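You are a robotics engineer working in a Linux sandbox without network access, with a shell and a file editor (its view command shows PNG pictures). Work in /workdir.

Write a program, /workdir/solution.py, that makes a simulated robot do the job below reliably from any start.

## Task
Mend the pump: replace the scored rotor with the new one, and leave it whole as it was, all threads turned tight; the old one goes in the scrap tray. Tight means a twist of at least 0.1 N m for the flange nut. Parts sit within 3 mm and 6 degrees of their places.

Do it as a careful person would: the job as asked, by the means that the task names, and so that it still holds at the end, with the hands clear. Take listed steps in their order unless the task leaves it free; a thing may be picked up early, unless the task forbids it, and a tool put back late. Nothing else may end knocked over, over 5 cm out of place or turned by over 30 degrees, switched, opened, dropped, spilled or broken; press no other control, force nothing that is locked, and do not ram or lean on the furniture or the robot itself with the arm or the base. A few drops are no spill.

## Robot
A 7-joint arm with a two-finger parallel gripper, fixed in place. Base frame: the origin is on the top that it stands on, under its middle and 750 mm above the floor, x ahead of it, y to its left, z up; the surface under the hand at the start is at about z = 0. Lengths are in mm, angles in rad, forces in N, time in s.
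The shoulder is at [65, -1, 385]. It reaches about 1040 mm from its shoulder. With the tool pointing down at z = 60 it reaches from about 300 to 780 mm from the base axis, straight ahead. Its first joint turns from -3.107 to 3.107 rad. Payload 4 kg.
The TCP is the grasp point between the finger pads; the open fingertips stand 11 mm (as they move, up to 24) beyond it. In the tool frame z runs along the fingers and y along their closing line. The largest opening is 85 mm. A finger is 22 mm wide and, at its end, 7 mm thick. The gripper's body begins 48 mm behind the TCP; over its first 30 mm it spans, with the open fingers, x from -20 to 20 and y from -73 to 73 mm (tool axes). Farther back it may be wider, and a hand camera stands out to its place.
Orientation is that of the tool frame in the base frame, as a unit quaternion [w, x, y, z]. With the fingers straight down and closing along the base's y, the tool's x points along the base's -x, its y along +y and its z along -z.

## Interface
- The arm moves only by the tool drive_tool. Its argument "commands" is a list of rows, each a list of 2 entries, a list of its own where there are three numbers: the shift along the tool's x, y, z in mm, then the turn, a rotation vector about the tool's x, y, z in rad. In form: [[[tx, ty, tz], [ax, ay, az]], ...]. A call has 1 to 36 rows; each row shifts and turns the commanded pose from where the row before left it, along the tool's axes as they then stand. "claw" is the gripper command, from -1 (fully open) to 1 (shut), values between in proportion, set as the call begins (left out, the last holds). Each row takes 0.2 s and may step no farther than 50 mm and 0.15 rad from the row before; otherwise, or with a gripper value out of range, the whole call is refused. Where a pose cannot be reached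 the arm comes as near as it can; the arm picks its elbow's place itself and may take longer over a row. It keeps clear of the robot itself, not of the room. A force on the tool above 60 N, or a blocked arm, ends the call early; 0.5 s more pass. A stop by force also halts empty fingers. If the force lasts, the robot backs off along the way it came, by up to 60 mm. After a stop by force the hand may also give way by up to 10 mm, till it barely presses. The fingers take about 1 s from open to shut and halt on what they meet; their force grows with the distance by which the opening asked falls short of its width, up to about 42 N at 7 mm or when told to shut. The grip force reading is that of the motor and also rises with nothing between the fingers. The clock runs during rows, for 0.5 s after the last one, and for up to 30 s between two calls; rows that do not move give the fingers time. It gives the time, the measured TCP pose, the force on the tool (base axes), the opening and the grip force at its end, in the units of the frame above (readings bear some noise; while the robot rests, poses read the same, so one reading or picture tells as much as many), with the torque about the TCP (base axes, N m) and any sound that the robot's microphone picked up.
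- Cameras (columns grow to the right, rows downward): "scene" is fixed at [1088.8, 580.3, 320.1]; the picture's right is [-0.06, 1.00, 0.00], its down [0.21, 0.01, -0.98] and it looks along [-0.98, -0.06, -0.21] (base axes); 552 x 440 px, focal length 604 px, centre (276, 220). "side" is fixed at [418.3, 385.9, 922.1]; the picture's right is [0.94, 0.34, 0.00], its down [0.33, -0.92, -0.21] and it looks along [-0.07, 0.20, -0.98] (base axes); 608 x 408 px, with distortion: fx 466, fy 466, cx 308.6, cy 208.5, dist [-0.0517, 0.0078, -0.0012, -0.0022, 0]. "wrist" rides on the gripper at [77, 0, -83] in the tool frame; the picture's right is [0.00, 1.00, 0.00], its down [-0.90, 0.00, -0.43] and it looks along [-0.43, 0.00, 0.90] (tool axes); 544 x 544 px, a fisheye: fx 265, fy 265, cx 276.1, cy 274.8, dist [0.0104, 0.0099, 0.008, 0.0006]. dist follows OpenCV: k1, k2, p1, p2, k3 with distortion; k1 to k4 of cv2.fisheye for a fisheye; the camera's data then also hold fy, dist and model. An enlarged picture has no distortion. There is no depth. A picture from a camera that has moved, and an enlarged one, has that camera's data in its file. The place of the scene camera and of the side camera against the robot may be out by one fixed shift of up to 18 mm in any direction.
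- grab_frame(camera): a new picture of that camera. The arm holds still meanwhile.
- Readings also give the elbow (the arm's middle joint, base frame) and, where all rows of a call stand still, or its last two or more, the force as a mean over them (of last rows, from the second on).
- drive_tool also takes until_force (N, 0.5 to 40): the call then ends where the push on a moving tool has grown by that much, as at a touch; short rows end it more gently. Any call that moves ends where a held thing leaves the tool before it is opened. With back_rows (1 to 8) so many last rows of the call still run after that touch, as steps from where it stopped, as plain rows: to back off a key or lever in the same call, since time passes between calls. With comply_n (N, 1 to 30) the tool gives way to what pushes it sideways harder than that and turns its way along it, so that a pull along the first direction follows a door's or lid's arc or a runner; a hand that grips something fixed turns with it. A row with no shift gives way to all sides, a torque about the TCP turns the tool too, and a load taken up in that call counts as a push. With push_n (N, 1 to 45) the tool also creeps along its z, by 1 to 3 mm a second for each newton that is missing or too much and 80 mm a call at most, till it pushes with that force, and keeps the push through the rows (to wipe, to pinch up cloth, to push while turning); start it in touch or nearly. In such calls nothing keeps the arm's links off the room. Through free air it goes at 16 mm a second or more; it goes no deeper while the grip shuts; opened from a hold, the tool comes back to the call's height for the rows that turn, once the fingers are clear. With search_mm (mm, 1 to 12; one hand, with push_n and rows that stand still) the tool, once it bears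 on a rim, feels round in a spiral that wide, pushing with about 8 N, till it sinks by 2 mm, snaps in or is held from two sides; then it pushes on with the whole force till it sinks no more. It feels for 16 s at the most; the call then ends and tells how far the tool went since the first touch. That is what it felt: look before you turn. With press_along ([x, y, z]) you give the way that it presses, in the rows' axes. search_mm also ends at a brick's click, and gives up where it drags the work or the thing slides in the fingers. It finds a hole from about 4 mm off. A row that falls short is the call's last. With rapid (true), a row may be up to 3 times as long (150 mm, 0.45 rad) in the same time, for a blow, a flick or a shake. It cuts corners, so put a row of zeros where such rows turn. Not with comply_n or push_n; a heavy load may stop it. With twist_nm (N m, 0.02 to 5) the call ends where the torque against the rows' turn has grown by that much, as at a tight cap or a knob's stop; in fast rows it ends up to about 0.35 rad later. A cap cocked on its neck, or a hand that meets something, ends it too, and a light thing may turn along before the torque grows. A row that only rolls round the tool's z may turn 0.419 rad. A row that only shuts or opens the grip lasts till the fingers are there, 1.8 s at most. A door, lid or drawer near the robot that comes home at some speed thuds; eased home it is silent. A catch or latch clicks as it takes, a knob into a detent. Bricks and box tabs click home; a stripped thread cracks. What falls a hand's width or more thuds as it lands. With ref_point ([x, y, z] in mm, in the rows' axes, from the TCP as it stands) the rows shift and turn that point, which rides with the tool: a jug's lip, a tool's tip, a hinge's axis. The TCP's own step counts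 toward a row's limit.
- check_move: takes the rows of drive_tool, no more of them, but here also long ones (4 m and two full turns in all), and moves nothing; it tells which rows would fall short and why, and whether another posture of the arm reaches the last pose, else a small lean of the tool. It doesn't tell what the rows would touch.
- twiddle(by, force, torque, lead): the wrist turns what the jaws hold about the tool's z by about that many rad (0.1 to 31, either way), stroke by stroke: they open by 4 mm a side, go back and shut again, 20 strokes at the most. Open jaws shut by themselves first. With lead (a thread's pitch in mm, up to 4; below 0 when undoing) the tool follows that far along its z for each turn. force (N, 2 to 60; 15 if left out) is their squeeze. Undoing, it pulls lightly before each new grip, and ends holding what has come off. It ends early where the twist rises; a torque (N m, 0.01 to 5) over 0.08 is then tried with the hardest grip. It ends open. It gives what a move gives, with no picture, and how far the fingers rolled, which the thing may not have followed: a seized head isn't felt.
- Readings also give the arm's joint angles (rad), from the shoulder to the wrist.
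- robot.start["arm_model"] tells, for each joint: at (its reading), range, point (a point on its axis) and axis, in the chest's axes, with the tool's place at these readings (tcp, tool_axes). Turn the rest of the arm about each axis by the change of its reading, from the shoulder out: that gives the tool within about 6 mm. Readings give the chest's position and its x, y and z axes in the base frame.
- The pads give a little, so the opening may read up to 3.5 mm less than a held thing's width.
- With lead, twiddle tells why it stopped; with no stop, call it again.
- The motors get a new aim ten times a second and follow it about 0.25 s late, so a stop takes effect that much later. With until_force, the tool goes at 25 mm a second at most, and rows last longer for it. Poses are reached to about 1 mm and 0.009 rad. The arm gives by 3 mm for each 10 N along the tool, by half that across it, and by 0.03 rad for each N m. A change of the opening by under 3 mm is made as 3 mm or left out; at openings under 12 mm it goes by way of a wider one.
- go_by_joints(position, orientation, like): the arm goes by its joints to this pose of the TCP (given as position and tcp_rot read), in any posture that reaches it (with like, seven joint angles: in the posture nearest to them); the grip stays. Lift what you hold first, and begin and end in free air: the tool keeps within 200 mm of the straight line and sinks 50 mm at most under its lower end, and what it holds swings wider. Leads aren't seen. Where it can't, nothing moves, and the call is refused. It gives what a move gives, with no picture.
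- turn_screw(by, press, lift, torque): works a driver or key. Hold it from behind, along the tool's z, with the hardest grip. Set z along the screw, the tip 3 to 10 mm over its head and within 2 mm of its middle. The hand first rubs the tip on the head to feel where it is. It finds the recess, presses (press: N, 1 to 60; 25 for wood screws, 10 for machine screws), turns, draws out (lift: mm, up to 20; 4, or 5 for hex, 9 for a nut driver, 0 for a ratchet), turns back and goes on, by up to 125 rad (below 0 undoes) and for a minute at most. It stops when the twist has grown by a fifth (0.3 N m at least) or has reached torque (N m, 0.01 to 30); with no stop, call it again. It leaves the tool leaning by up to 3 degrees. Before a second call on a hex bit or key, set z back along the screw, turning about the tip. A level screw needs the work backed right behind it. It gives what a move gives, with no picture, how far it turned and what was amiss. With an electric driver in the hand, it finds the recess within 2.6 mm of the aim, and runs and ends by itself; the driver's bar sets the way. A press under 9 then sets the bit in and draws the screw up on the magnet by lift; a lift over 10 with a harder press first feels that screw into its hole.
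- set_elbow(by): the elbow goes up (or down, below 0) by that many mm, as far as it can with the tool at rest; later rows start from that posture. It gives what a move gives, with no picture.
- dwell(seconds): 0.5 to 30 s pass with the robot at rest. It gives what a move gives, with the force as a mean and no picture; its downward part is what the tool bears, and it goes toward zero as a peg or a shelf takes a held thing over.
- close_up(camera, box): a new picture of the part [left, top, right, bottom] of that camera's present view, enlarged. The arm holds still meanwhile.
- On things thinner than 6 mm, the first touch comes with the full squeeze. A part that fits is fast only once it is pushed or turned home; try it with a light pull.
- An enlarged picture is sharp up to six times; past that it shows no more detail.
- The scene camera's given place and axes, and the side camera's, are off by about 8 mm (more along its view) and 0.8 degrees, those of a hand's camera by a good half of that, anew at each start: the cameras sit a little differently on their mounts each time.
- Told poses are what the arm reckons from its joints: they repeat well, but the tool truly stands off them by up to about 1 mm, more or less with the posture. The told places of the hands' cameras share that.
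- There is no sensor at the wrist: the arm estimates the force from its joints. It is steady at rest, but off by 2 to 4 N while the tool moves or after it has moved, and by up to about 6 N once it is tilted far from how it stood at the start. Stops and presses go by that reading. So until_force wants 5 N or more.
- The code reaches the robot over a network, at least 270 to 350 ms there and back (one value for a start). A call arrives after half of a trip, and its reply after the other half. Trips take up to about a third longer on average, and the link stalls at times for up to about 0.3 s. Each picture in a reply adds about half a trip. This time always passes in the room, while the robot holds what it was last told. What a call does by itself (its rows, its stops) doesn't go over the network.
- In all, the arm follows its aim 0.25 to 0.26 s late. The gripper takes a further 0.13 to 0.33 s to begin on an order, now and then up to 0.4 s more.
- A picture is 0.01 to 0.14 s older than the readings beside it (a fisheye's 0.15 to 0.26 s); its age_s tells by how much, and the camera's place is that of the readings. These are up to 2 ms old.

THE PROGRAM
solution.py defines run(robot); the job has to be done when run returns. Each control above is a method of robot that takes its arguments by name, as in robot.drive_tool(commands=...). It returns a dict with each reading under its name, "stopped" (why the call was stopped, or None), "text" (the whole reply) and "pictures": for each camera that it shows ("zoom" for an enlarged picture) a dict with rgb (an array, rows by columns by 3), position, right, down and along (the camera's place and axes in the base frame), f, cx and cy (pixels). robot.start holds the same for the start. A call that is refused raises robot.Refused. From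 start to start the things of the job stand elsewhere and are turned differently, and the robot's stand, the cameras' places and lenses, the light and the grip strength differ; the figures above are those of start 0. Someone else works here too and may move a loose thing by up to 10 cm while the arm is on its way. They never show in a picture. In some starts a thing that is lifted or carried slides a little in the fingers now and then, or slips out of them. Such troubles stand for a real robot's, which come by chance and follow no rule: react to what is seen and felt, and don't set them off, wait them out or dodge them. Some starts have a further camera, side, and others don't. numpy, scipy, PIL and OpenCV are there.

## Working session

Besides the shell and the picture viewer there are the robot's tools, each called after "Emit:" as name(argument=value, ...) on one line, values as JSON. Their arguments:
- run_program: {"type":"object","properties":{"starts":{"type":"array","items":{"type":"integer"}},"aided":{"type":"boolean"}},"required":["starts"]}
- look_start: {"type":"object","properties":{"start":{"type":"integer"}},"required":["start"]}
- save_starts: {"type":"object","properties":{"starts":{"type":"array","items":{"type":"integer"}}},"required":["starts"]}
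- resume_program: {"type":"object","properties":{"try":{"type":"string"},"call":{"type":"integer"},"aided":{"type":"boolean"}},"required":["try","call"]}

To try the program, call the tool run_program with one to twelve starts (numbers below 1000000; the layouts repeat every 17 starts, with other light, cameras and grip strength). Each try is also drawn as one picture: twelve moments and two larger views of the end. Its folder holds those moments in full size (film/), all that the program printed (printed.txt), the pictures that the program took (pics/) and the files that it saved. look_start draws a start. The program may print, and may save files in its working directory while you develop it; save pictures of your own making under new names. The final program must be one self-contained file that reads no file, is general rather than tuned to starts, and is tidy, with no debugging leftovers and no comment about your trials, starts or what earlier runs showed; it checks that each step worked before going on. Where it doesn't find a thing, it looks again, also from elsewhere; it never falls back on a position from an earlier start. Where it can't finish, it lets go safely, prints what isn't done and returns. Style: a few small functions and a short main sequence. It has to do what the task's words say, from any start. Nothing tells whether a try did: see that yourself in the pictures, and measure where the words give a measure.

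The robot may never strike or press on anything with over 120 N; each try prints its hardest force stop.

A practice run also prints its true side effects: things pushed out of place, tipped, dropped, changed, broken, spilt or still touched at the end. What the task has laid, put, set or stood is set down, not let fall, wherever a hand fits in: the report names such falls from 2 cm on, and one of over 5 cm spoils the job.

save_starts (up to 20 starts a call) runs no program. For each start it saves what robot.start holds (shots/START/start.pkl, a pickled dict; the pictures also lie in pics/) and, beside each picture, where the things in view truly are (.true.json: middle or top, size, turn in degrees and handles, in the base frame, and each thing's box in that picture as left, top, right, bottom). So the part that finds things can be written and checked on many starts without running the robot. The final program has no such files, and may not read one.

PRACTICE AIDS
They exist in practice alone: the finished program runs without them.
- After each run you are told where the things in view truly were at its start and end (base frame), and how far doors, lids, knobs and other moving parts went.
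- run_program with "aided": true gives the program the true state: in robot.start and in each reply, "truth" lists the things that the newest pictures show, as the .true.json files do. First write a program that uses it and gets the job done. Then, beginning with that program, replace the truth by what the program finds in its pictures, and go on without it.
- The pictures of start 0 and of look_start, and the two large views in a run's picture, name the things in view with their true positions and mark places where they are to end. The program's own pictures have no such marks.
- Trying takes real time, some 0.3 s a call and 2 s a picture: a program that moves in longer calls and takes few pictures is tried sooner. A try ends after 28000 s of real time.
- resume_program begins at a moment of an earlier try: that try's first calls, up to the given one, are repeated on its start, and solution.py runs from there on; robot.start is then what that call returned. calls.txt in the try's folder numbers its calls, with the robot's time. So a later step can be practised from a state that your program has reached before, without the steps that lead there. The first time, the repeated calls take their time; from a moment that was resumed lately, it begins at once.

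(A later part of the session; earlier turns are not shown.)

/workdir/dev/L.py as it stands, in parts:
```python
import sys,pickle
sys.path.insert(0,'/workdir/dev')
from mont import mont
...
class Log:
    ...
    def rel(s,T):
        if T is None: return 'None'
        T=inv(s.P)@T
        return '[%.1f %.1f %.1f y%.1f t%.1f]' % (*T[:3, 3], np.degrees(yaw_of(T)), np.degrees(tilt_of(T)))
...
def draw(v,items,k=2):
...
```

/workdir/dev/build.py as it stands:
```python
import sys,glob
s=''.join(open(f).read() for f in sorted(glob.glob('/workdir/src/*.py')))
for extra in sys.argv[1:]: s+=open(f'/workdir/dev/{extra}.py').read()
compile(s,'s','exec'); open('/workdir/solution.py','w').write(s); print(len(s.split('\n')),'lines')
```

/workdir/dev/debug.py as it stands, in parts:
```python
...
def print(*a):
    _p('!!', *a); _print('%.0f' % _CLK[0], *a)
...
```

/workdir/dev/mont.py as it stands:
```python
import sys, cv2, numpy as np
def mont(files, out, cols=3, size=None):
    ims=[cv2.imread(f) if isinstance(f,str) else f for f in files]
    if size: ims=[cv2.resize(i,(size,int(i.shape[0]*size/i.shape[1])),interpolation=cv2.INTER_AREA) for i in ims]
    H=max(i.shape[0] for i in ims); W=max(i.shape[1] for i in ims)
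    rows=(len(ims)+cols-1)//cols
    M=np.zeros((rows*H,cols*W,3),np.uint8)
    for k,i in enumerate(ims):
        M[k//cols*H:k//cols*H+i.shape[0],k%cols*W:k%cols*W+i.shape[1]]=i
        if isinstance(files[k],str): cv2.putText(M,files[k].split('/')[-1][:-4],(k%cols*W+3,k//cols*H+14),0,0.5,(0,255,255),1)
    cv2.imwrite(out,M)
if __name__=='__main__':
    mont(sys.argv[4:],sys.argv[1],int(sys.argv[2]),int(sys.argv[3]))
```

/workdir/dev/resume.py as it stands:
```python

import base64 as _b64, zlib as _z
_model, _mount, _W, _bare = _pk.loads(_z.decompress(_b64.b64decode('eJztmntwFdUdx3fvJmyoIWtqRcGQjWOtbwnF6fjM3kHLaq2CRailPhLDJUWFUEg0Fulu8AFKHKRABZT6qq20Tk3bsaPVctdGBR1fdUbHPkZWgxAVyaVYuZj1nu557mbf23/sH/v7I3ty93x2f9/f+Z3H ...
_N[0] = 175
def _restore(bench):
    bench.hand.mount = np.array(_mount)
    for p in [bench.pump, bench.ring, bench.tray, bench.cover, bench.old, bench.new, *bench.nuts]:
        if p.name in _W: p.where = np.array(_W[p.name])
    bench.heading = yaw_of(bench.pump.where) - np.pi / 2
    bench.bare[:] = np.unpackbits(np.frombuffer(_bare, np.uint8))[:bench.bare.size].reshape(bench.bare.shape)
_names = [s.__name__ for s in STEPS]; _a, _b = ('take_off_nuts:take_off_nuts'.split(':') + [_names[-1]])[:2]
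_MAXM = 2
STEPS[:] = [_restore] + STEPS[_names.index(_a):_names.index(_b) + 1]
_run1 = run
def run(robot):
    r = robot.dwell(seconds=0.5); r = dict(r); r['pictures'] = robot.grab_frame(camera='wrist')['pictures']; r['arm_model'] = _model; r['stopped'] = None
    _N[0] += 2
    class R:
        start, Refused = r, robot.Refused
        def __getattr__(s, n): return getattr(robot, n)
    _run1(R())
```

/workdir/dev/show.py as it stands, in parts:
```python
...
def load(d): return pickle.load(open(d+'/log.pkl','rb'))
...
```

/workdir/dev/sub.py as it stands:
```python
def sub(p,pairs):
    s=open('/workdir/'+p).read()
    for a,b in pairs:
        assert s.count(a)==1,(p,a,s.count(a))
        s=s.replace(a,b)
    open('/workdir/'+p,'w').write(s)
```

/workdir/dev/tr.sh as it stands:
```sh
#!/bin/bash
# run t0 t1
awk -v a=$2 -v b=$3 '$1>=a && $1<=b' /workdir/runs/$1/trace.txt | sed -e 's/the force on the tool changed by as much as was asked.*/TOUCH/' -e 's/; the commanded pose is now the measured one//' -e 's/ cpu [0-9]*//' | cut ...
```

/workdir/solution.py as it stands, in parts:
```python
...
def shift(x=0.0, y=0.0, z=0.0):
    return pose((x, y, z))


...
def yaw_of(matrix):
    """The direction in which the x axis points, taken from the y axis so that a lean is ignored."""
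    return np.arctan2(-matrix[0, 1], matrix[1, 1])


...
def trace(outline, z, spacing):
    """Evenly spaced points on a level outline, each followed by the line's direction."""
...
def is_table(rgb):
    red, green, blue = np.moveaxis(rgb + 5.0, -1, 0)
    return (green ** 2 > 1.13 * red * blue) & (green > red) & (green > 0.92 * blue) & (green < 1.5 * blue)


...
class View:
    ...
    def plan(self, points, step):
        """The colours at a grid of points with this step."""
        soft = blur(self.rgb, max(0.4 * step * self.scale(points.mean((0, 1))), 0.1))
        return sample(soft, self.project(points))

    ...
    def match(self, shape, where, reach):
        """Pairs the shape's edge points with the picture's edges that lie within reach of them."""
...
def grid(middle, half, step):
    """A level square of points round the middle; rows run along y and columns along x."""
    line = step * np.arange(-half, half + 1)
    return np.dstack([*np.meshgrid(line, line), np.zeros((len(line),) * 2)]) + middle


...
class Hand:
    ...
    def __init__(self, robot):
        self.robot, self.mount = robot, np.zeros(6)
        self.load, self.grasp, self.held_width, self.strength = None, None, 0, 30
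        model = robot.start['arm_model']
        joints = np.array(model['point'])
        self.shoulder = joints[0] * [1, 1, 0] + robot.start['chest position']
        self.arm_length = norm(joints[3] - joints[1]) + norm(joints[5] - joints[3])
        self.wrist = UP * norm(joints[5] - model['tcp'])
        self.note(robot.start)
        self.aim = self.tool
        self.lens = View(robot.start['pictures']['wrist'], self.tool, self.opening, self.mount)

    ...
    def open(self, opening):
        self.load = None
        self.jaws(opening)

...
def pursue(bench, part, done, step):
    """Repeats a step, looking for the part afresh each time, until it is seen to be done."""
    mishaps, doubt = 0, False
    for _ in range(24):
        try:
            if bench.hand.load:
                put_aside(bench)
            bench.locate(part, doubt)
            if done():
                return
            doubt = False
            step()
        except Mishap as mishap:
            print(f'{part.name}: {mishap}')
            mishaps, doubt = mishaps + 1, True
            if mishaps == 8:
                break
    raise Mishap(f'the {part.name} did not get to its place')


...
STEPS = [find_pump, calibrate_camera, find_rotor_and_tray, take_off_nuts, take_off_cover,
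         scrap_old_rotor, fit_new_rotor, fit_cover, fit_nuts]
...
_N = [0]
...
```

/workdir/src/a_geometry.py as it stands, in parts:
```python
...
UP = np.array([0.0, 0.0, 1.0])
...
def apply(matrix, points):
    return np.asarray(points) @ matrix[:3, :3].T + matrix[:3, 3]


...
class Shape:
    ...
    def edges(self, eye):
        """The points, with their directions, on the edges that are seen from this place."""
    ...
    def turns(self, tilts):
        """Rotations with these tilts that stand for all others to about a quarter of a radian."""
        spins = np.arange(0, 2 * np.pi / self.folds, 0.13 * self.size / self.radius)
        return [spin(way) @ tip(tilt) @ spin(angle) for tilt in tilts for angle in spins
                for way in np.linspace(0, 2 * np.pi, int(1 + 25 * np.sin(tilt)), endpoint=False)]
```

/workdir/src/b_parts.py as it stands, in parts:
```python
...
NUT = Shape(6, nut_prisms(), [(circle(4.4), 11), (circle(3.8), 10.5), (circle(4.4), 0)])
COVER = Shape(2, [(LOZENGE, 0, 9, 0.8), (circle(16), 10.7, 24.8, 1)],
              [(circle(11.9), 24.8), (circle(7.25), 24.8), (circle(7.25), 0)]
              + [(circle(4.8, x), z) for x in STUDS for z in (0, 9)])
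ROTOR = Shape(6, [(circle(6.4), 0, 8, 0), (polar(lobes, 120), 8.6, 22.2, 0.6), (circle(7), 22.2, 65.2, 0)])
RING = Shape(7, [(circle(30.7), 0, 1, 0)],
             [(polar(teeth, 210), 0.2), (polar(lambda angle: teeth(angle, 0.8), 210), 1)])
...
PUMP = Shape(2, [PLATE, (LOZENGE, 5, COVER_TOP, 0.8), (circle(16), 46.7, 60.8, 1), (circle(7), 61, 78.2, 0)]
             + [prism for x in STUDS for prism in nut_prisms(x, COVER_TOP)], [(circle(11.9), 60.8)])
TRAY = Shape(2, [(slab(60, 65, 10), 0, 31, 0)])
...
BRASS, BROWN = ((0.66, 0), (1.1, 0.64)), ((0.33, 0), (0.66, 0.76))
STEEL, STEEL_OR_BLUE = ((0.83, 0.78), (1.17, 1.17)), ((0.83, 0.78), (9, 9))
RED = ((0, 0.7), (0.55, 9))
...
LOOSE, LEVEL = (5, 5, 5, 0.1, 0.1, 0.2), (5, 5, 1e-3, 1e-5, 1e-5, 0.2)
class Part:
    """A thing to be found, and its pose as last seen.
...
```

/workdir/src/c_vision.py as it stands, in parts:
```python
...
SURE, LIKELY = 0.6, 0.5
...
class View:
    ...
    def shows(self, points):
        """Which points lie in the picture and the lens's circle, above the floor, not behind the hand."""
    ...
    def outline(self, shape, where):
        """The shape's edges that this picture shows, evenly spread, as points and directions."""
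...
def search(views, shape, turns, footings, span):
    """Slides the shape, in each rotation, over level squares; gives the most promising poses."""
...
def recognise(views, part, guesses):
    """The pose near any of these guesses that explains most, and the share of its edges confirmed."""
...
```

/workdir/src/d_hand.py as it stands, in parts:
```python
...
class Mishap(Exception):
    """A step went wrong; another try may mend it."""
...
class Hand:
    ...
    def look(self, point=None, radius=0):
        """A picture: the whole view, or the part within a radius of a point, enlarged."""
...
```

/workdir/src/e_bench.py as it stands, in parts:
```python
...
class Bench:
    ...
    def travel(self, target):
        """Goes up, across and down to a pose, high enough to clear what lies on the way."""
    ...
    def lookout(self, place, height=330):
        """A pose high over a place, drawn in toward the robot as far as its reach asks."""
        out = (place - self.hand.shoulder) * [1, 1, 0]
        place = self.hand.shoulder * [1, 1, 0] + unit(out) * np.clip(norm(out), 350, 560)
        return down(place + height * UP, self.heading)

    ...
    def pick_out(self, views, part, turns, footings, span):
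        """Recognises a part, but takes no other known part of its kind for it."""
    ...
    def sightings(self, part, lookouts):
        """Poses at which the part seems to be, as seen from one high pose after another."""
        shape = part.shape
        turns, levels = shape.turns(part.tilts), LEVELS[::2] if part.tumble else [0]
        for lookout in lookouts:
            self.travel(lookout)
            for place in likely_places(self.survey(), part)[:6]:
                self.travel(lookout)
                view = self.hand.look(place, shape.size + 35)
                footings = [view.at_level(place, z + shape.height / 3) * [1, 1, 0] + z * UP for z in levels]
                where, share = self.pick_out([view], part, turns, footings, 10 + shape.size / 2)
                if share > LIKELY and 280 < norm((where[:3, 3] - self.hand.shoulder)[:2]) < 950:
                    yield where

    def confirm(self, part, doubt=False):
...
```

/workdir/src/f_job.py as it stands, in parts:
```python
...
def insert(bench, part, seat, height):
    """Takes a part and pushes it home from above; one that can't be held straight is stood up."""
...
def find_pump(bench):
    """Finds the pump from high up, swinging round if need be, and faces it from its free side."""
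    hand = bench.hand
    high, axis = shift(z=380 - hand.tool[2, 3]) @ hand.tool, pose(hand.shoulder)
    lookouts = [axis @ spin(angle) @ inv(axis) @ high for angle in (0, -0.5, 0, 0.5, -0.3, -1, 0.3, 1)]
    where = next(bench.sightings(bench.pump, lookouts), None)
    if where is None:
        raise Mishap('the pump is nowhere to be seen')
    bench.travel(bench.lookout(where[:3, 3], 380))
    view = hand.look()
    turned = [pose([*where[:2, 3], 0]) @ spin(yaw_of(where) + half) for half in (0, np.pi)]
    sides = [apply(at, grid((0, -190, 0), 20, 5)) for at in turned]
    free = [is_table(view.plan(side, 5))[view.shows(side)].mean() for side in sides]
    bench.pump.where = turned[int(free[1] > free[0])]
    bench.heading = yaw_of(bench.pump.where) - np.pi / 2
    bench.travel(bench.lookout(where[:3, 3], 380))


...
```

```bash
cd /workdir; cat > dev/replay.py <<'E'
import sys,time,glob,os; sys.path.insert(0,'dev')
from L import *
P={'nut':Part('n',NUT,BRASS,13,3.8,(0,1.8,np.pi),3),'cover':Part('c',COVER,STEEL,32,12),'new rotor':Part('r',ROTOR,STEEL,14,32.5,(0,.6,1.85)),'scored rotor':Part('o',ROTOR,BROWN,14,32.5,(0,.6,1.85)),
 'pump':Part('p',PUMP,STEEL_OR_BLUE),'scrap tray':Part('t',TRAY,RED,play=LEVEL),'outer ring':Part('g',RING,STEEL,play=LEVEL)}
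names=sorted(os.path.basename(r) for r in glob.glob('runs/'+sys.argv[1]))[int(sys.argv[2])::2]
stat={}
for name in names:
    g=Log(name)
    for i,e in enumerate(g.L):
        for n,(T,s),ids,fo,span in e['res']:
            n=n.rstrip(' 12'); part=P[n]
            if len(ids)>1 or span==8: continue
            v=g.v(i); turns=part.shape.turns(part.tilts)
            if n=='pump' and span==30: turns=[g.P]
            t=time.process_time()
            W,s2=recognise([v],part,search([v],part.shape,turns,fo,span))
            key=(n,span==30,s>0.5); stat.setdefault(key,[]).append((s,s2,time.process_time()-t))
            if (s>0.5)!=(s2>0.5) or s>0.5 and norm(W[:3,3]-T[:3,3])>6: print(name,i,n,g.rel(T),'%.2f'%s,g.rel(W),'%.2f'%s2,flush=True)
for k,a in sorted(stat.items()):
    a=np.array(a); print(k,len(a),'old',a[:,0].min().round(2),a[:,0].max().round(2),'new',a[:,1].min().round(2),a[:,1].max().round(2),'cpu',a[:,2].mean().round(1))
E
export OMP_NUM_THREADS=1; (python3 dev/replay.py '01[67]_*' 0 > /tmp/o0 2>&1 &  python3 dev/replay.py '01[67]_*' 1 > /tmp/o1 2>&1; wait); cat /tmp/o0 /tmp/o1
```

```text
016_start16 11 pump [-5.9 -3.8 -2.9 y0.6 t0.6] 0.64 [-3.1 -0.8 -8.6 y-0.4 t0.8] 0.69
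016_start7 14 scrap tray [201.0 21.2 -4.9 y0.5 t1.4] 0.94 [197.7 19.3 -0.0 y0.3 t0.0] 0.68
016_start7 49 scrap tray [198.7 30.3 -12.4 y91.6 t6.1] 0.79 [199.9 23.2 -8.4 y-0.0 t0.0] 0.84
016_start7 55 scrap tray [196.2 31.5 -41.8 y-0.1 t4.1] 0.82 [188.7 34.4 -34.2 y90.1 t0.0] 0.74
017_start0 14 new rotor [264.4 219.1 5.4 y142.7 t107.8] 0.42 [151.6 160.1 52.8 y108.3 t54.9] 0.63
017_start13 4 pump [-725.5 -268.6 0.6 y26.6 t0.9] 0.21 [-744.2 -259.2 -14.4 y135.4 t1.4] 0.51
('new rotor', np.False_, False) 3 old 0.4 0.42 new 0.42 0.63 cpu 1.9
('new rotor', np.False_, True) 11 old 0.61 0.79 new 0.59 0.78 cpu 2.0
('outer ring', False, True) 11 old 0.74 0.84 new 0.77 0.87 cpu 0.2
('pump', np.False_, False) 63 old 0.13 0.33 new 0.01 0.51 cpu 0.8
('pump', np.False_, True) 10 old 0.64 0.8 new 0.67 0.8 cpu 0.8
('pump', True, True) 60 old 0.66 0.83 new 0.66 0.84 cpu 0.3
('scrap tray', np.False_, True) 39 old 0.66 1.0 new 0.65 1.0 cpu 0.3
016_start12 59 scrap tray [199.8 29.2 -13.5 y89.3 t2.3] 0.78 [200.4 19.9 -7.4 y0.0 t0.0] 0.98
016_start12 65 scrap tray [200.9 33.0 -24.7 y89.4 t2.5] 0.86 [207.1 23.8 -18.5 y-0.0 t0.0] 0.77
016_start2 53 scrap tray [183.1 32.7 -7.2 y89.0 t13.4] 0.81 [195.5 22.2 -1.2 y90.0 t0.0] 0.76
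016_start2 59 scrap tray [195.4 32.6 -38.3 y0.0 t4.2] 0.83 [215.1 31.8 -34.9 y-0.1 t0.0] 0.65
('new rotor', np.False_, False) 1 old 0.41 0.41 new 0.45 0.45 cpu 2.2
('new rotor', np.False_, True) 10 old 0.56 0.8 new 0.56 0.79 cpu 2.3
('outer ring', False, True) 7 old 0.72 0.85 new 0.77 0.89 cpu 0.3
('pump', np.False_, False) 35 old 0.12 0.33 new 0.14 0.37 cpu 0.9
('pump', np.False_, True) 10 old 0.66 0.79 new 0.66 0.79 cpu 1.0
('pump', True, True) 60 old 0.64 0.87 new 0.65 0.87 cpu 0.4
('scrap tray', np.False_, True) 22 old 0.61 1.0 new 0.6 1.0 cpu 0.4
```

```bash
cd /workdir; cat > /tmp/a.py <<'E'
import sys,time; sys.path.insert(0,'dev')
from L import *
ims=[]
for name,i,part in (('017_start0',14,Part('r',ROTOR,STEEL,14,32.5,(0,.6,1.85))),('017_start13',4,Part('p',PUMP,STEEL_OR_BLUE))):
    g=Log(name); v=g.v(i); n,r,ids,fo,span=g.L[i]['res'][0]
    W,s=recognise([v],part,search([v],part.shape,part.shape.turns(part.tilts),fo,span))
    print(len(v.outline(part.shape,W)[0]),len(part.shape.edges(apply(inv(W),v.eye))[0]))
    ims.append(cv2.resize(draw(v,[(part.shape,W)]),(600,600)))
cv2.imwrite('/tmp/m.png',np.hstack(ims))
E
python3 /tmp/a.py
```

```text
160 482
229 860
```

View /tmp/m.png

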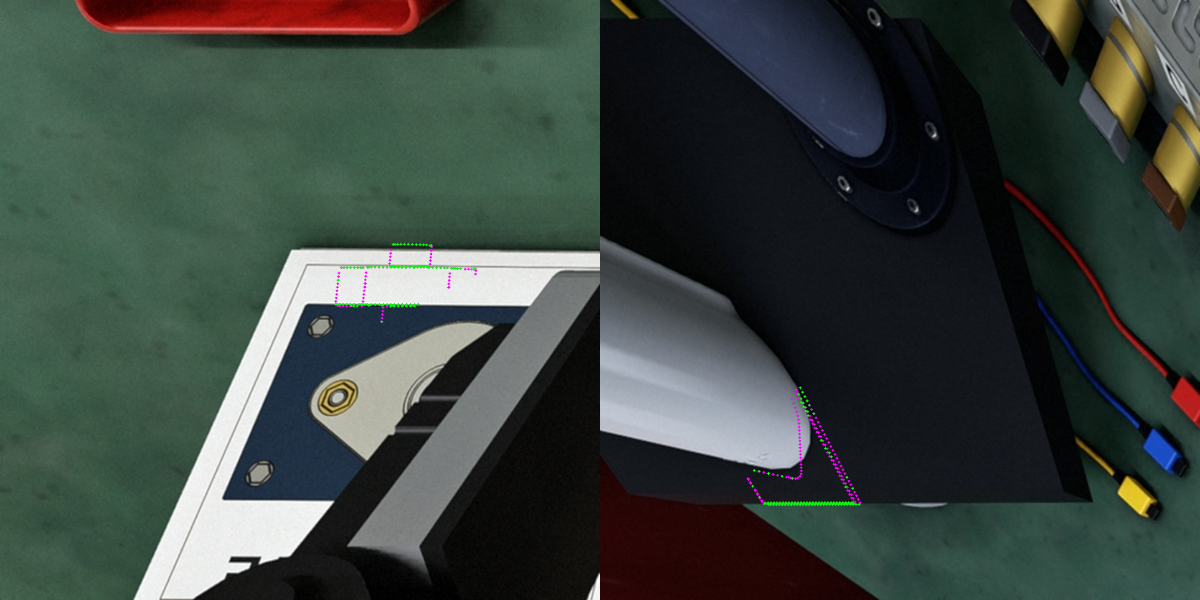

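```bash
cd /workdir; cat > /tmp/e.py <<'E'
import sys; sys.path.insert(0,'dev')
from sub import sub
sub('src/e_bench.py',[('''                if share > LIKELY and 280 < norm((where[:3, 3] - self.hand.shoulder)[:2]) < 950:
                    yield where
''','''                if share > LIKELY and view.shows(apply(where, UP * shape.height / 2)[None]).all():
                    if 280 < norm((where[:3, 3] - self.hand.shoulder)[:2]) < 950:
                        yield where
''')])
sub('src/f_job.py',[('''    where = next(bench.sightings(bench.pump, lookouts), None)
    if where is None:
        raise Mishap('the pump is nowhere to be seen')
    bench.travel(bench.lookout(where[:3, 3], 380))
    view = hand.look()
''','''    for where in bench.sightings(bench.pump, lookouts):
        bench.travel(bench.lookout(where[:3, 3], 380))
        view = hand.look(apply(where, 40 * UP), 140)
        footings = [where[:3, 3] * [1, 1, 0]]
        where, share = bench.pick_out([view], bench.pump, PUMP.turns([0]), footings, 40)
        if share > LIKELY:
            break
    else:
        raise Mishap('the pump is nowhere to be seen')
    view = hand.look()
''')])
E
python3 /tmp/e.py; for r in 018_start3 018_start10 018_start5 018_start7 018_start8 018_start0 018_start1; do grep DROP runs/$r/trace.txt | sed "s/^/$r /"; done; sed -n 366,372p runs/018_start3/calls.txt;  sed -n 258,265p runs/018_start10/calls.txt;
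```

```text
018_start3 364  DROP nut 1 [-84.6 -94.0 49.2 y-0.3 t0.3] call 117
018_start3 683  DROP nut 2 [56.3 -19.5 63.9 y-124.6 t0.3] call 190
018_start3 784  DROP cover [3.6 -12.5 85.6 y0.4 t0.1] call 239
018_start3 880  DROP scored rotor [28.3 2.3 59.8 y59.8 t0.1] call 292
018_start3 1040  DROP new rotor [-160.6 105.1 15.8 y113.3 t0.2] call 367
018_start10 750  DROP scored rotor [13.4 0.8 59.6 y59.7 t0.3] call 261
018_start5 625  DROP nut 2 [62.5 -41.9 64.0 y164.3 t0.0] call 172
018_start7 607  DROP nut 2 [76.8 -77.8 63.8 y55.5 t0.2] call 162
018_start7 660  DROP cover [-0.7 -0.4 60.4 y180.0 t0.2] call 190
018_start7 746  DROP scored rotor [41.7 3.0 60.3 y60.9 t0.1] call 239
018_start7 946  DROP new rotor [-11.7 -9.3 60.8 y-177.5 t0.1] call 339
018_start8 351  DROP nut 1 [-82.9 -88.0 63.9 y24.1 t0.2] call 106
018_start8 756  DROP scored rotor [40.8 4.6 60.7 y59.8 t0.0] call 244
018_start0 675  DROP cover [-0.4 -27.7 85.6 y-179.8 t0.0] call 198
018_start0 993  DROP scored rotor [69.3 4.4 59.7 y59.4 t0.1] call 354
018_start0 1190  DROP new rotor [-84.5 27.8 59.9 y59.6 t0.0] call 452
018_start1 622  DROP nut 2 [77.9 -83.1 63.7 y31.0 t0.5] call 175
018_start1 678  DROP cover [-5.7 -28.5 85.4 y0.1 t0.1] call 204
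366 1039.3 s drive_tool
367 1040.5 s drive_tool
368 1041.8 s drive_tool
369 1043.3 s drive_tool
370 1045.0 s drive_tool
371 1047.1 s drive_tool
372 1048.6 s dwell
258 745.7 s drive_tool
259 747.3 s drive_tool
260 749.4 s drive_tool
261 750.4 s drive_tool
262 752.1 s drive_tool
263 753.7 s drive_tool
264 758.3 s drive_tool
265 759.7 s drive_tool
```

```bash
cd /workdir; cat > dev/mkresume.py <<'E'
"""mkresume.py RUN:CALL:FIRST:LAST ...: writes dev/resume.py with the states at these calls"""
import sys,base64,zlib,os,re
sys.path.insert(0,'/workdir/dev')
from L import *
states={}
for spec in sys.argv[1:]:
    run,call,first,last=spec.split(':'); call=int(call)
    g=Log(run); start=int(run.split('start')[1].split('_')[0])
    st=pickle.load(open(f'/workdir/shots/{start}/start.pkl','rb'))
    model=st['arm_model']; chest=st['chest position']
    table=grid((np.array(model['point'][0])*[1,1,0]+chest)*[1,1,0],200,4); bare=np.zeros(table.shape[:2],bool)
    W={'cover':g.P@shift(z=36),'scored rotor':g.P@shift(z=13),'nut 1':g.P@shift(-50,0,45),'nut 2':g.P@shift(50,0,45)}
    for i,e in enumerate(g.L):
        if e['call']>call: break
        mount=e['mount']
        if e['pic'].get('model')=='fisheye':
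            v=g.v(i); sh=v.shows(table)&(norm(table-v.eye,axis=-1)<1.8*v.eye[2]); bare[sh]=is_table(v.plan(table,4))[sh]
        for n,r,*_ in e['res']:
            if r[1]>0.5 and n!='pump': W[n]=r[0]
    for l in open(f'/workdir/runs/{run}/trace.txt'):
        m=re.match(r'\d+  DROP (.*) \[(\S+) (\S+) (\S+) .* call (\d+)',l)
        if m and call-3<=int(m[5])<=call: W[m[1]]=g.P@shift(*map(float,m.groups()[1:4]))
    W['pump']=g.P
    clock=float([l for l in open(f'/workdir/runs/{run}/calls.txt') if l.startswith(f'{call} ')][0].split()[1])
    print(spec,clock,{n:g.rel(w) for n,w in W.items()})
    states[clock]=(call,first,last,model,mount.tolist(),{n:w.tolist() for n,w in W.items()},np.packbits(bare).tobytes())
blob=base64.b64encode(zlib.compress(pickle.dumps(states))).decode()
open('/workdir/dev/resume.py','w').write(f'''

import base64 as _b64, zlib as _z
_states = _pk.loads(_z.decompress(_b64.b64decode({blob!r})))
_run1 = run
def run(robot):
    _N[0], _a, _b, _model, _mount, _W, _bare = _states[min(_states, key=lambda c: abs(c - robot.start['clock']))]
    def _restore(bench):
        bench.hand.mount = np.array(_mount)
        for p in [bench.pump, bench.ring, bench.tray, bench.cover, bench.old, bench.new, *bench.nuts]:
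            if p.name in _W: p.where = np.array(_W[p.name])
        bench.heading = yaw_of(bench.pump.where) - np.pi / 2
        bench.bare[:] = np.unpackbits(np.frombuffer(_bare, np.uint8))[:bench.bare.size].reshape(bench.bare.shape)
    _names = [s.__name__ for s in STEPS]
    STEPS[:] = [_restore] + STEPS[_names.index(_a):_names.index(_b or _a) + 1]
    r = robot.dwell(seconds=0.5); r = dict(r); r['pictures'] = robot.grab_frame(camera='wrist')['pictures']; r['arm_model'] = _model; r['stopped'] = None
    _N[0] += 2
    class R:
        start, Refused = r, robot.Refused
        def __getattr__(s, n): return getattr(robot, n)
    _run1(R())
''')
os.system('python3 /workdir/dev/build.py debug resume')
E
python3 dev/mkresume.py 018_start3:368:fit_new_rotor: 018_start10:262:scrap_old_rotor: 018_start5:173:take_off_nuts: 018_start7:340:fit_new_rotor: 018_start8:245:scrap_old_rotor: 018_start0:199:take_off_cover: 018_start0:453:fit_new_rotor: 018_start1:205:take_off_cover: | cut -c1-100; sed -i 's/if mishaps == 8/if mishaps == 4/' solution.py
```

```text
1192 lines
018_start3:368:fit_new_rotor: 1041.8 {'cover': '[77.8 -164.1 -0.5 y-179.6 t0.1]', 'scored rotor': '[
018_start10:262:scrap_old_rotor: 752.1 {'cover': '[1.9 -128.2 -0.4 y0.1 t0.0]', 'scored rotor': '[13
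018_start5:173:take_off_nuts: 626.4 {'cover': '[0.0 -0.0 36.0 y0.0 t0.0]', 'scored rotor': '[0.0 -0.
018_start7:340:fit_new_rotor: 947.5 {'cover': '[3.4 -123.9 -0.2 y-0.2 t0.2]', 'scored rotor': '[162.
018_start8:245:scrap_old_rotor: 756.9 {'cover': '[10.2 -139.4 -0.4 y0.2 t0.1]', 'scored rotor': '[40
018_start0:199:take_off_cover: 676.4 {'cover': '[-0.4 -27.7 85.6 y-0.0 t0.0]', 'scored rotor': '[0.0
018_start0:453:fit_new_rotor: 1190.9 {'cover': '[-22.2 -195.3 -0.8 y0.1 t0.1]', 'scored rotor': '[17
018_start1:205:take_off_cover: 679.5 {'cover': '[-5.7 -28.5 85.4 y-0.0 t0.0]', 'scored rotor': '[0.0
```

Emit:
resume_program(try="018_start5", call=173)

```text
start 5: the program ran to its end; ended at 910 s after 118 calls; force stops 0; side effects: none; picture: runs/020_start5/film.png
truly, at the start (base frame, mm): new rotor middle [110.0, 388.0, 33.0], turned -45.0 degrees; pump cover middle [325.0, 537.0, 49.0], turned 45.0 degrees; flange nut middle [290.0, 502.0, 51.0], turned 45.0 degrees; flange nut middle [361.0, 573.0, 51.0], turned 45.0 degrees; scored rotor middle [325.0, 537.0, 46.0], turned 45.0 degrees; pump scrap top [452.0, 693.0, 4.0], turned 45.0 degrees; leaflet middle [123.0, 673.0, 133.0], turned 35.0 degrees; red flat connector middle [-3.0, 258.0, 8.0], turned -45.0 degrees; blue flat connector middle [32.0, 223.0, 8.0], turned -45.0 degrees; yellow flat connector middle [67.0, 188.0, 8.0], turned -45.0 degrees
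truly, at the end (base frame, mm): new rotor middle [110.0, 388.0, 33.0], turned -45.0 degrees; pump cover middle [325.0, 537.0, 49.0], turned 45.0 degrees; flange nut middle [337.0, 413.0, 5.0], turned 105.0 degrees; flange nut middle [482.0, 369.0, 8.0], turned 127.0 degrees; scored rotor middle [325.0, 537.0, 46.0], turned 45.0 degrees; pump scrap top [452.0, 693.0, 4.0], turned 45.0 degrees; scrap tray middle [452.0, 693.0, 16.0], turned 45.0 degrees
698 nut 2: the fingers met something on the way down
753 nut 2: the fingers met something on the way down
808 nut 2: the fingers met something on the way down
907 nut 2: the fingers missed it
907 Stopped, as the nut 2 did not get to its place. Not done: take off nuts.
cpu 86
```

Emit:
resume_program(try="018_start10", call=262)

```text
start 10: the program ran to its end; ended at 903 s after 80 calls; force stops 0; side effects: none; picture: runs/021_start10/film.png
truly, at the start (base frame, mm): new rotor middle [304.0, 598.0, 33.0], turned -160.0 degrees; pump cover middle [361.0, 502.0, 49.0], turned 45.0 degrees; flange nut middle [325.0, 467.0, 51.0], turned 45.0 degrees; flange nut middle [396.0, 537.0, 51.0], turned 45.0 degrees; scored rotor middle [361.0, 502.0, 46.0], turned 45.0 degrees; pump scrap top [488.0, 658.0, 4.0], turned 45.0 degrees; red flat connector middle [32.0, 223.0, 8.0], turned -45.0 degrees; leaflet middle [209.0, 725.0, 133.0], turned 43.0 degrees; blue flat connector middle [67.0, 188.0, 8.0], turned -45.0 degrees; yellow flat connector middle [103.0, 152.0, 8.0], turned -45.0 degrees
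truly, at the end (base frame, mm): outer rotor middle [358.0, 500.0, 29.0], turned 45.0 degrees; new rotor middle [304.0, 598.0, 33.0], turned -160.0 degrees; pump cover middle [453.0, 412.0, 13.0], turned 45.0 degrees; flange nut middle [373.0, 381.0, 5.0], turned 105.0 degrees; flange nut middle [485.0, 492.0, 5.0], turned -75.0 degrees; scored rotor middle [488.0, 648.0, 20.0], turned 53.0 degrees; pump scrap top [488.0, 658.0, 4.0], turned 45.0 degrees; scrap tray middle [488.0, 658.0, 16.0], turned 45.0 degrees; leaflet middle [209.0, 725.0, 133.0], turned 43.0 degrees; bolt middle [657.0, 827.0, 9.0], turned 45.0 degrees
900 The pump is mended.
cpu 36
```

Emit:
resume_program(try="018_start7", call=340)

```text
start 7: the program ran to its end; ended at 1117 s after 92 calls; force stops 0; side effects: none; picture: runs/022_start7/film.png
truly, at the start (base frame, mm): new rotor middle [221.0, 330.0, 33.0], turned 117.0 degrees; pump cover middle [255.0, 537.0, 49.0], turned 45.0 degrees; flange nut middle [219.0, 502.0, 51.0], turned 45.0 degrees; flange nut middle [290.0, 573.0, 51.0], turned 45.0 degrees; scored rotor middle [255.0, 537.0, 46.0], turned 45.0 degrees; pump scrap top [382.0, 693.0, 4.0], turned 45.0 degrees
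truly, at the end (base frame, mm): outer rotor middle [253.0, 535.0, 29.0], turned 46.0 degrees; new rotor middle [255.0, 537.0, 46.0], turned -134.0 degrees; pump cover middle [345.0, 452.0, 13.0], turned 45.0 degrees; flange nut middle [264.0, 412.0, 5.0], turned 105.0 degrees; flange nut middle [366.0, 535.0, 5.0], turned -31.0 degrees; scored rotor middle [377.0, 685.0, 20.0], turned -32.0 degrees; pump scrap top [382.0, 693.0, 4.0], turned 45.0 degrees; scrap tray middle [382.0, 693.0, 16.0], turned 45.0 degrees; leaflet middle [106.0, 783.0, 133.0], turned 47.0 degrees
1114 The pump is mended.
cpu 25
```

Emit:
resume_program(try="018_start3", call=368)

```text
start 3: the program ran to its end; ended at 1199 s after 84 calls; force stops 0; side effects: none; picture: runs/023_start3/film.png
truly, at the start (base frame, mm): new rotor middle [102.0, 463.0, 33.0], turned -82.0 degrees; pump cover middle [290.0, 502.0, 49.0], turned 45.0 degrees; flange nut middle [254.0, 467.0, 51.0], turned 45.0 degrees; flange nut middle [325.0, 537.0, 51.0], turned 45.0 degrees; scored rotor middle [290.0, 502.0, 46.0], turned 45.0 degrees; pump scrap top [417.0, 658.0, 4.0], turned 45.0 degrees; leaflet middle [57.0, 627.0, 133.0], turned 44.0 degrees; red flat connector middle [-39.0, 223.0, 8.0], turned -45.0 degrees; blue flat connector middle [-3.0, 188.0, 8.0], turned -45.0 degrees
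truly, at the end (base frame, mm): outer rotor middle [288.0, 500.0, 29.0], turned 44.0 degrees; new rotor middle [290.0, 502.0, 46.0], turned -16.0 degrees; pump cover middle [461.0, 440.0, 13.0], turned 45.0 degrees; flange nut middle [232.0, 407.0, 5.0], turned 103.0 degrees; flange nut middle [430.0, 358.0, 5.0], turned -166.0 degrees; scored rotor middle [414.0, 644.0, 34.0], turned -123.0 degrees; pump scrap top [417.0, 658.0, 4.0], turned 45.0 degrees; leaflet middle [57.0, 627.0, 133.0], turned 44.0 degrees; scrap tray middle [417.0, 658.0, 16.0], turned 45.0 degrees
1195 The pump is mended.
cpu 13
```

```bash
cd /workdir; dev/tr.sh 020_start5 0 9999 220; echo; dev/tr.sh 022_start7 0 9999 200;
```

```text
642   see nut 1 [0, 1] n 8 [-79.3 -95.9 -1.7 y59.6 t0.4] 0.88 call 183
642 DONE nut 1 call 183
651   see nut 2 [2, 3] n 8 None 0.00 call 189
659   see nut 2 [4, 5] n 74 [93.3 -5.9 10.2 y-103.5 t178.2] 0.75 call 195
686   see nut 2 [6, 7] n 8 [93.2 -6.1 10.3 y-163.5 t178.5] 0.84 call 201
689   plan [93.3 -26.6 27.4 y-89.4 t31.5] in part [-5.5 19.4 -17.6 y-74.1 t149.9] call 203
698    call 207 [94.1 -28.9 32.5 y-89.3 t31.7] F [-1.2, -0.5, 0.9] w 26.4 0.4 stopped in row 7: TOUCH
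698 !! nut 2: the fingers met something on the way down
710   see nut 2 [9, 10] n 74 [93.2 -6.2 10.4 y-163.5 t178.5] 0.78 call 215
737   see nut 2 [11, 12] n 8 [93.2 -6.1 10.5 y136.3 t178.7] 0.84 call 221
739   plan [93.1 -26.6 27.5 y89.7 t31.5] in part [13.8 14.6 -17.5 y46.6 t149.8] call 223
753    call 227 [94.3 -28.4 32.6 y89.9 t31.7] F [-0.6, -0.1, 0.8] w 26.0 0.0 stopped in row 8: TOUCH
753 !! nut 2: the fingers met something on the way down
769   see nut 2 [14, 15] n 74 [93.3 -6.2 10.6 y136.6 t178.4] 0.78 call 235
796   see nut 2 [16, 17] n 8 [93.3 -5.8 9.7 y76.4 t178.6] 0.82 call 241
798   plan [80.3 -5.3 27.0 y-4.1 t17.2] in part [2.2 13.1 -17.1 y80.5 t162.1] call 243
808    call 247 [79.1 -5.1 33.1 y-4.0 t17.1] F [0.3, -1.0, 1.7] w 26.4 0.0 stopped in row 7: TOUCH
808 !! nut 2: the fingers met something on the way down
821   see nut 2 [19, 20] n 74 [93.2 -6.0 10.1 y-43.4 t178.5] 0.81 call 255
849   see nut 2 [21, 22] n 8 [93.4 -5.9 10.1 y-43.8 t178.5] 0.75 call 261
852   plan [89.0 -1.7 30.7 y-44.0 t0.0] in part [6.6 0.0 -20.4 y0.2 t178.5] call 263
863   shut 17.2 34.3 [-1.5, 0.7, 0.3] [89.3 -1.6 30.9 y-44.0 t0.0]
863  hold nut 2 [5.9 -0.3 -20.8 y0.2 t178.5] w 17.2 34.3 call 268
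875    call 273 [-26.6 -228.0 20.5 y-4.0 t66.3] F [-0.7, -2.1, 2.4] w 17.2 35.1 stopped in row 6: TOUCH
891   see nut 2 [24, 25] n 8 [-13.3 -230.4 14.3 y-7.3 t110.0] 0.58 call 282
893   plan [-0.5 -230.8 32.8 y-1.7 t0.0] in part [-20.9 6.0 5.7 y-16.1 t110.0] call 284
905   shut 7.2 34.8 [-1.5, -0.1, 6.3] [1.9 -231.0 37.2 y-1.7 t0.4]
907 !! nut 2: the fingers missed it
907 !! Stopped, as the nut 2 did not get to its place. Not done: take off nuts.

964   see new rotor [0, 1] n 6 [-12.9 -24.4 58.1 y16.8 t4.6] 0.17 call 353
978   see new rotor [2, 3] n 77 [83.5 -19.5 59.9 y-177.7 t116.2] 0.30 call 363
978   see new rotor [2, 3] n 115 [-2.6 -11.1 27.8 y122.2 t38.7] 0.64 call 363
1004   see new rotor [4, 5] n 6 [-2.5 -10.6 27.1 y122.3 t38.8] 0.75 call 369
1008   see outer ring [6] n 7 [-2.5 -0.0 35.0 y-50.7 t0.0] 0.74 call 372
1015   see new rotor [7, 8] n 6 [-2.6 -10.8 27.7 y-165.1 t38.9] 0.74 call 378
1018   plan [6.4 18.1 78.4 y-107.2 t0.0] in part [3.6 7.5 58.5 y64.0 t38.9] call 380
1028   shut 14.0 37.0 [0.5, 0.6, 1.2] [6.4 18.3 78.3 y-107.4 t0.3]
1028  hold new rotor [30.7 0.3 -50.4 y-57.7 t39.2] w 14.0 37.0 call 385
1041    call 390 [44.5 -259.3 56.3 y-1.8 t0.3] F [0.9, 0.8, 0.3] w 14.0 36.7 stopped in row 11: TOUCH
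1055   see new rotor [10, 11] n 6 [72.9 -259.2 3.1 y-5.1 t35.3] 0.78 call 399
1060   see outer ring [12] n 7 [-2.8 -0.1 35.0 y0.7 t0.0] 0.85 call 402
1070   see new rotor [13, 14] n 6 [72.8 -259.4 3.5 y-5.0 t35.2] 0.77 call 408
1072   plan [40.1 -256.3 50.1 y-94.9 t35.2] in part [0.0 -0.0 57.0 y-90.0 t0.0] call 410
1083   shut 14.0 37.3 [1.0, -0.1, 0.8] [40.8 -256.5 50.1 y-94.7 t35.2]
1083  hold new rotor [-0.1 -0.6 -56.6 y89.9 t0.1] w 14.0 37.3 call 415
1093   see new rotor [16] n 19 [0.3 0.5 40.6 y0.3 t0.6] 0.77 call 420
1093   grasp [-0.7 -0.1 -56.7 y89.4 t0.6]
1102    call 422 [0.7 -0.7 70.4 y-88.7 t0.3] F [1.2, 0.6, -0.2] w 14.0 37.4 stopped in row 27: TOUCH
1114   see new rotor [17, 18] n 6 [-0.2 -0.2 13.8 y60.8 t0.1] 0.78 call 431
1114 DONE new rotor call 431
1114 !! The pump is mended.
```

Emit:
resume_program(try="018_start8", call=245)

```text
start 8: the program ran to its end; ended at 968 s after 95 calls; force stops 0; side effects: none; picture: runs/024_start8/film.png
truly, at the start (base frame, mm): new rotor middle [-4.0, 427.0, 33.0], turned -153.0 degrees; pump cover middle [219.0, 502.0, 49.0], turned 45.0 degrees; flange nut middle [184.0, 467.0, 51.0], turned 45.0 degrees; flange nut middle [255.0, 537.0, 51.0], turned 45.0 degrees; scored rotor middle [219.0, 502.0, 46.0], turned 45.0 degrees; pump scrap top [346.0, 658.0, 4.0], turned 45.0 degrees
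truly, at the end (base frame, mm): outer rotor middle [217.0, 500.0, 29.0], turned 44.0 degrees; new rotor middle [-4.0, 427.0, 33.0], turned -153.0 degrees; pump cover middle [325.0, 411.0, 13.0], turned 45.0 degrees; flange nut middle [239.0, 403.0, 5.0], turned 125.0 degrees; flange nut middle [345.0, 495.0, 5.0], turned 105.0 degrees; scored rotor middle [346.0, 648.0, 20.0], turned 142.0 degrees; pump scrap top [346.0, 658.0, 4.0], turned 45.0 degrees; scrap tray middle [346.0, 658.0, 16.0], turned 45.0 degrees; leaflet middle [113.0, 773.0, 133.0], turned 58.0 degrees; bolt middle [516.0, 827.0, 9.0], turned 45.0 degrees
849 scored rotor: the fingers missed it
964 The pump is mended.
cpu 66
```

Emit:
resume_program(try="018_start0", call=199)

```text
start 0: the program ran to its end; ended at 787 s after 51 calls; force stops 0; side effects: none; picture: runs/025_start0/film.png
truly, at the start (base frame, mm): new rotor middle [153.0, 451.0, 33.0], turned 165.0 degrees; pump cover middle [325.0, 537.0, 49.0], turned 45.0 degrees; flange nut middle [290.0, 502.0, 51.0], turned 45.0 degrees; flange nut middle [361.0, 573.0, 51.0], turned 45.0 degrees; scored rotor middle [325.0, 537.0, 46.0], turned 45.0 degrees; pump scrap top [452.0, 693.0, 4.0], turned 45.0 degrees; red flat connector middle [-3.0, 258.0, 8.0], turned -45.0 degrees; blue flat connector middle [32.0, 223.0, 8.0], turned -45.0 degrees; leaflet middle [138.0, 764.0, 133.0], turned 44.0 degrees; yellow flat connector middle [67.0, 188.0, 8.0], turned -45.0 degrees
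truly, at the end (base frame, mm): outer rotor middle [323.0, 536.0, 29.0], turned 45.0 degrees; new rotor middle [153.0, 451.0, 33.0], turned 165.0 degrees; pump cover middle [431.0, 388.0, 13.0], turned 45.0 degrees; flange nut middle [331.0, 411.0, 5.0], turned 105.0 degrees; flange nut middle [448.0, 527.0, 5.0], turned -75.0 degrees; scored rotor middle [325.0, 537.0, 46.0], turned 44.0 degrees; pump scrap top [452.0, 693.0, 4.0], turned 45.0 degrees; scrap tray middle [452.0, 693.0, 16.0], turned 45.0 degrees
783 The pump is mended.
cpu 38
```

Emit:
resume_program(try="018_start0", call=453)

```text
start 0: the program ran to its end; ended at 1692 s after 244 calls; force stops 0; side effects: none; picture: runs/026_start0/film.png
truly, at the start (base frame, mm): new rotor middle [153.0, 451.0, 33.0], turned 165.0 degrees; pump cover middle [325.0, 537.0, 49.0], turned 45.0 degrees; flange nut middle [290.0, 502.0, 51.0], turned 45.0 degrees; flange nut middle [361.0, 573.0, 51.0], turned 45.0 degrees; scored rotor middle [325.0, 537.0, 46.0], turned 45.0 degrees; pump scrap top [452.0, 693.0, 4.0], turned 45.0 degrees; red flat connector middle [-3.0, 258.0, 8.0], turned -45.0 degrees; blue flat connector middle [32.0, 223.0, 8.0], turned -45.0 degrees; leaflet middle [138.0, 764.0, 133.0], turned 44.0 degrees; yellow flat connector middle [67.0, 188.0, 8.0], turned -45.0 degrees
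truly, at the end (base frame, mm): outer rotor middle [323.0, 536.0, 29.0], turned 45.0 degrees; new rotor middle [325.0, 538.0, 46.0], turned 105.0 degrees; pump cover middle [447.0, 384.0, 13.0], turned 45.0 degrees; flange nut middle [331.0, 411.0, 5.0], turned 105.0 degrees; flange nut middle [448.0, 527.0, 5.0], turned -75.0 degrees; scored rotor middle [455.0, 696.0, 20.0], turned -120.0 degrees; pump scrap top [455.0, 696.0, 4.0], turned 45.0 degrees; scrap tray middle [455.0, 696.0, 16.0], turned 45.0 degrees; leaflet middle [138.0, 764.0, 133.0], turned 44.0 degrees
1455 new rotor: the arm fell short
1512 new rotor: the arm fell short
1518 new rotor: the arm fell short
1689 The pump is mended.
cpu 72
```

Emit:
resume_program(try="018_start1", call=205)

```text
start 1: the program ran to its end; ended at 990 s after 121 calls; force stops 0; side effects: none; picture: runs/027_start1/film.png
truly, at the start (base frame, mm): new rotor middle [500.0, 443.0, 33.0], turned 1.0 degrees; pump cover middle [325.0, 537.0, 49.0], turned 45.0 degrees; flange nut middle [290.0, 502.0, 51.0], turned 45.0 degrees; flange nut middle [361.0, 573.0, 51.0], turned 45.0 degrees; scored rotor middle [325.0, 537.0, 46.0], turned 45.0 degrees; pump scrap top [452.0, 693.0, 4.0], turned 45.0 degrees
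truly, at the end (base frame, mm): outer rotor middle [323.0, 535.0, 29.0], turned 45.0 degrees; new rotor middle [503.0, 443.0, 33.0], turned -5.0 degrees; pump cover middle [427.0, 396.0, 13.0], turned 70.0 degrees; flange nut middle [332.0, 413.0, 5.0], turned 105.0 degrees; flange nut middle [466.0, 572.0, 5.0], turned -75.0 degrees; scored rotor middle [325.0, 537.0, 46.0], turned 45.0 degrees; pump scrap top [452.0, 693.0, 4.0], turned 45.0 degrees; scrap tray middle [452.0, 693.0, 16.0], turned 45.0 degrees; leaflet middle [135.0, 592.0, 133.0], turned 43.0 degrees
786 cover: the fingers missed it
854 cover: the fingers missed it
922 cover: the fingers missed it
987 cover: the fingers missed it
987 Stopped, as the cover did not get to its place. Not done: take off cover.
cpu 152
```

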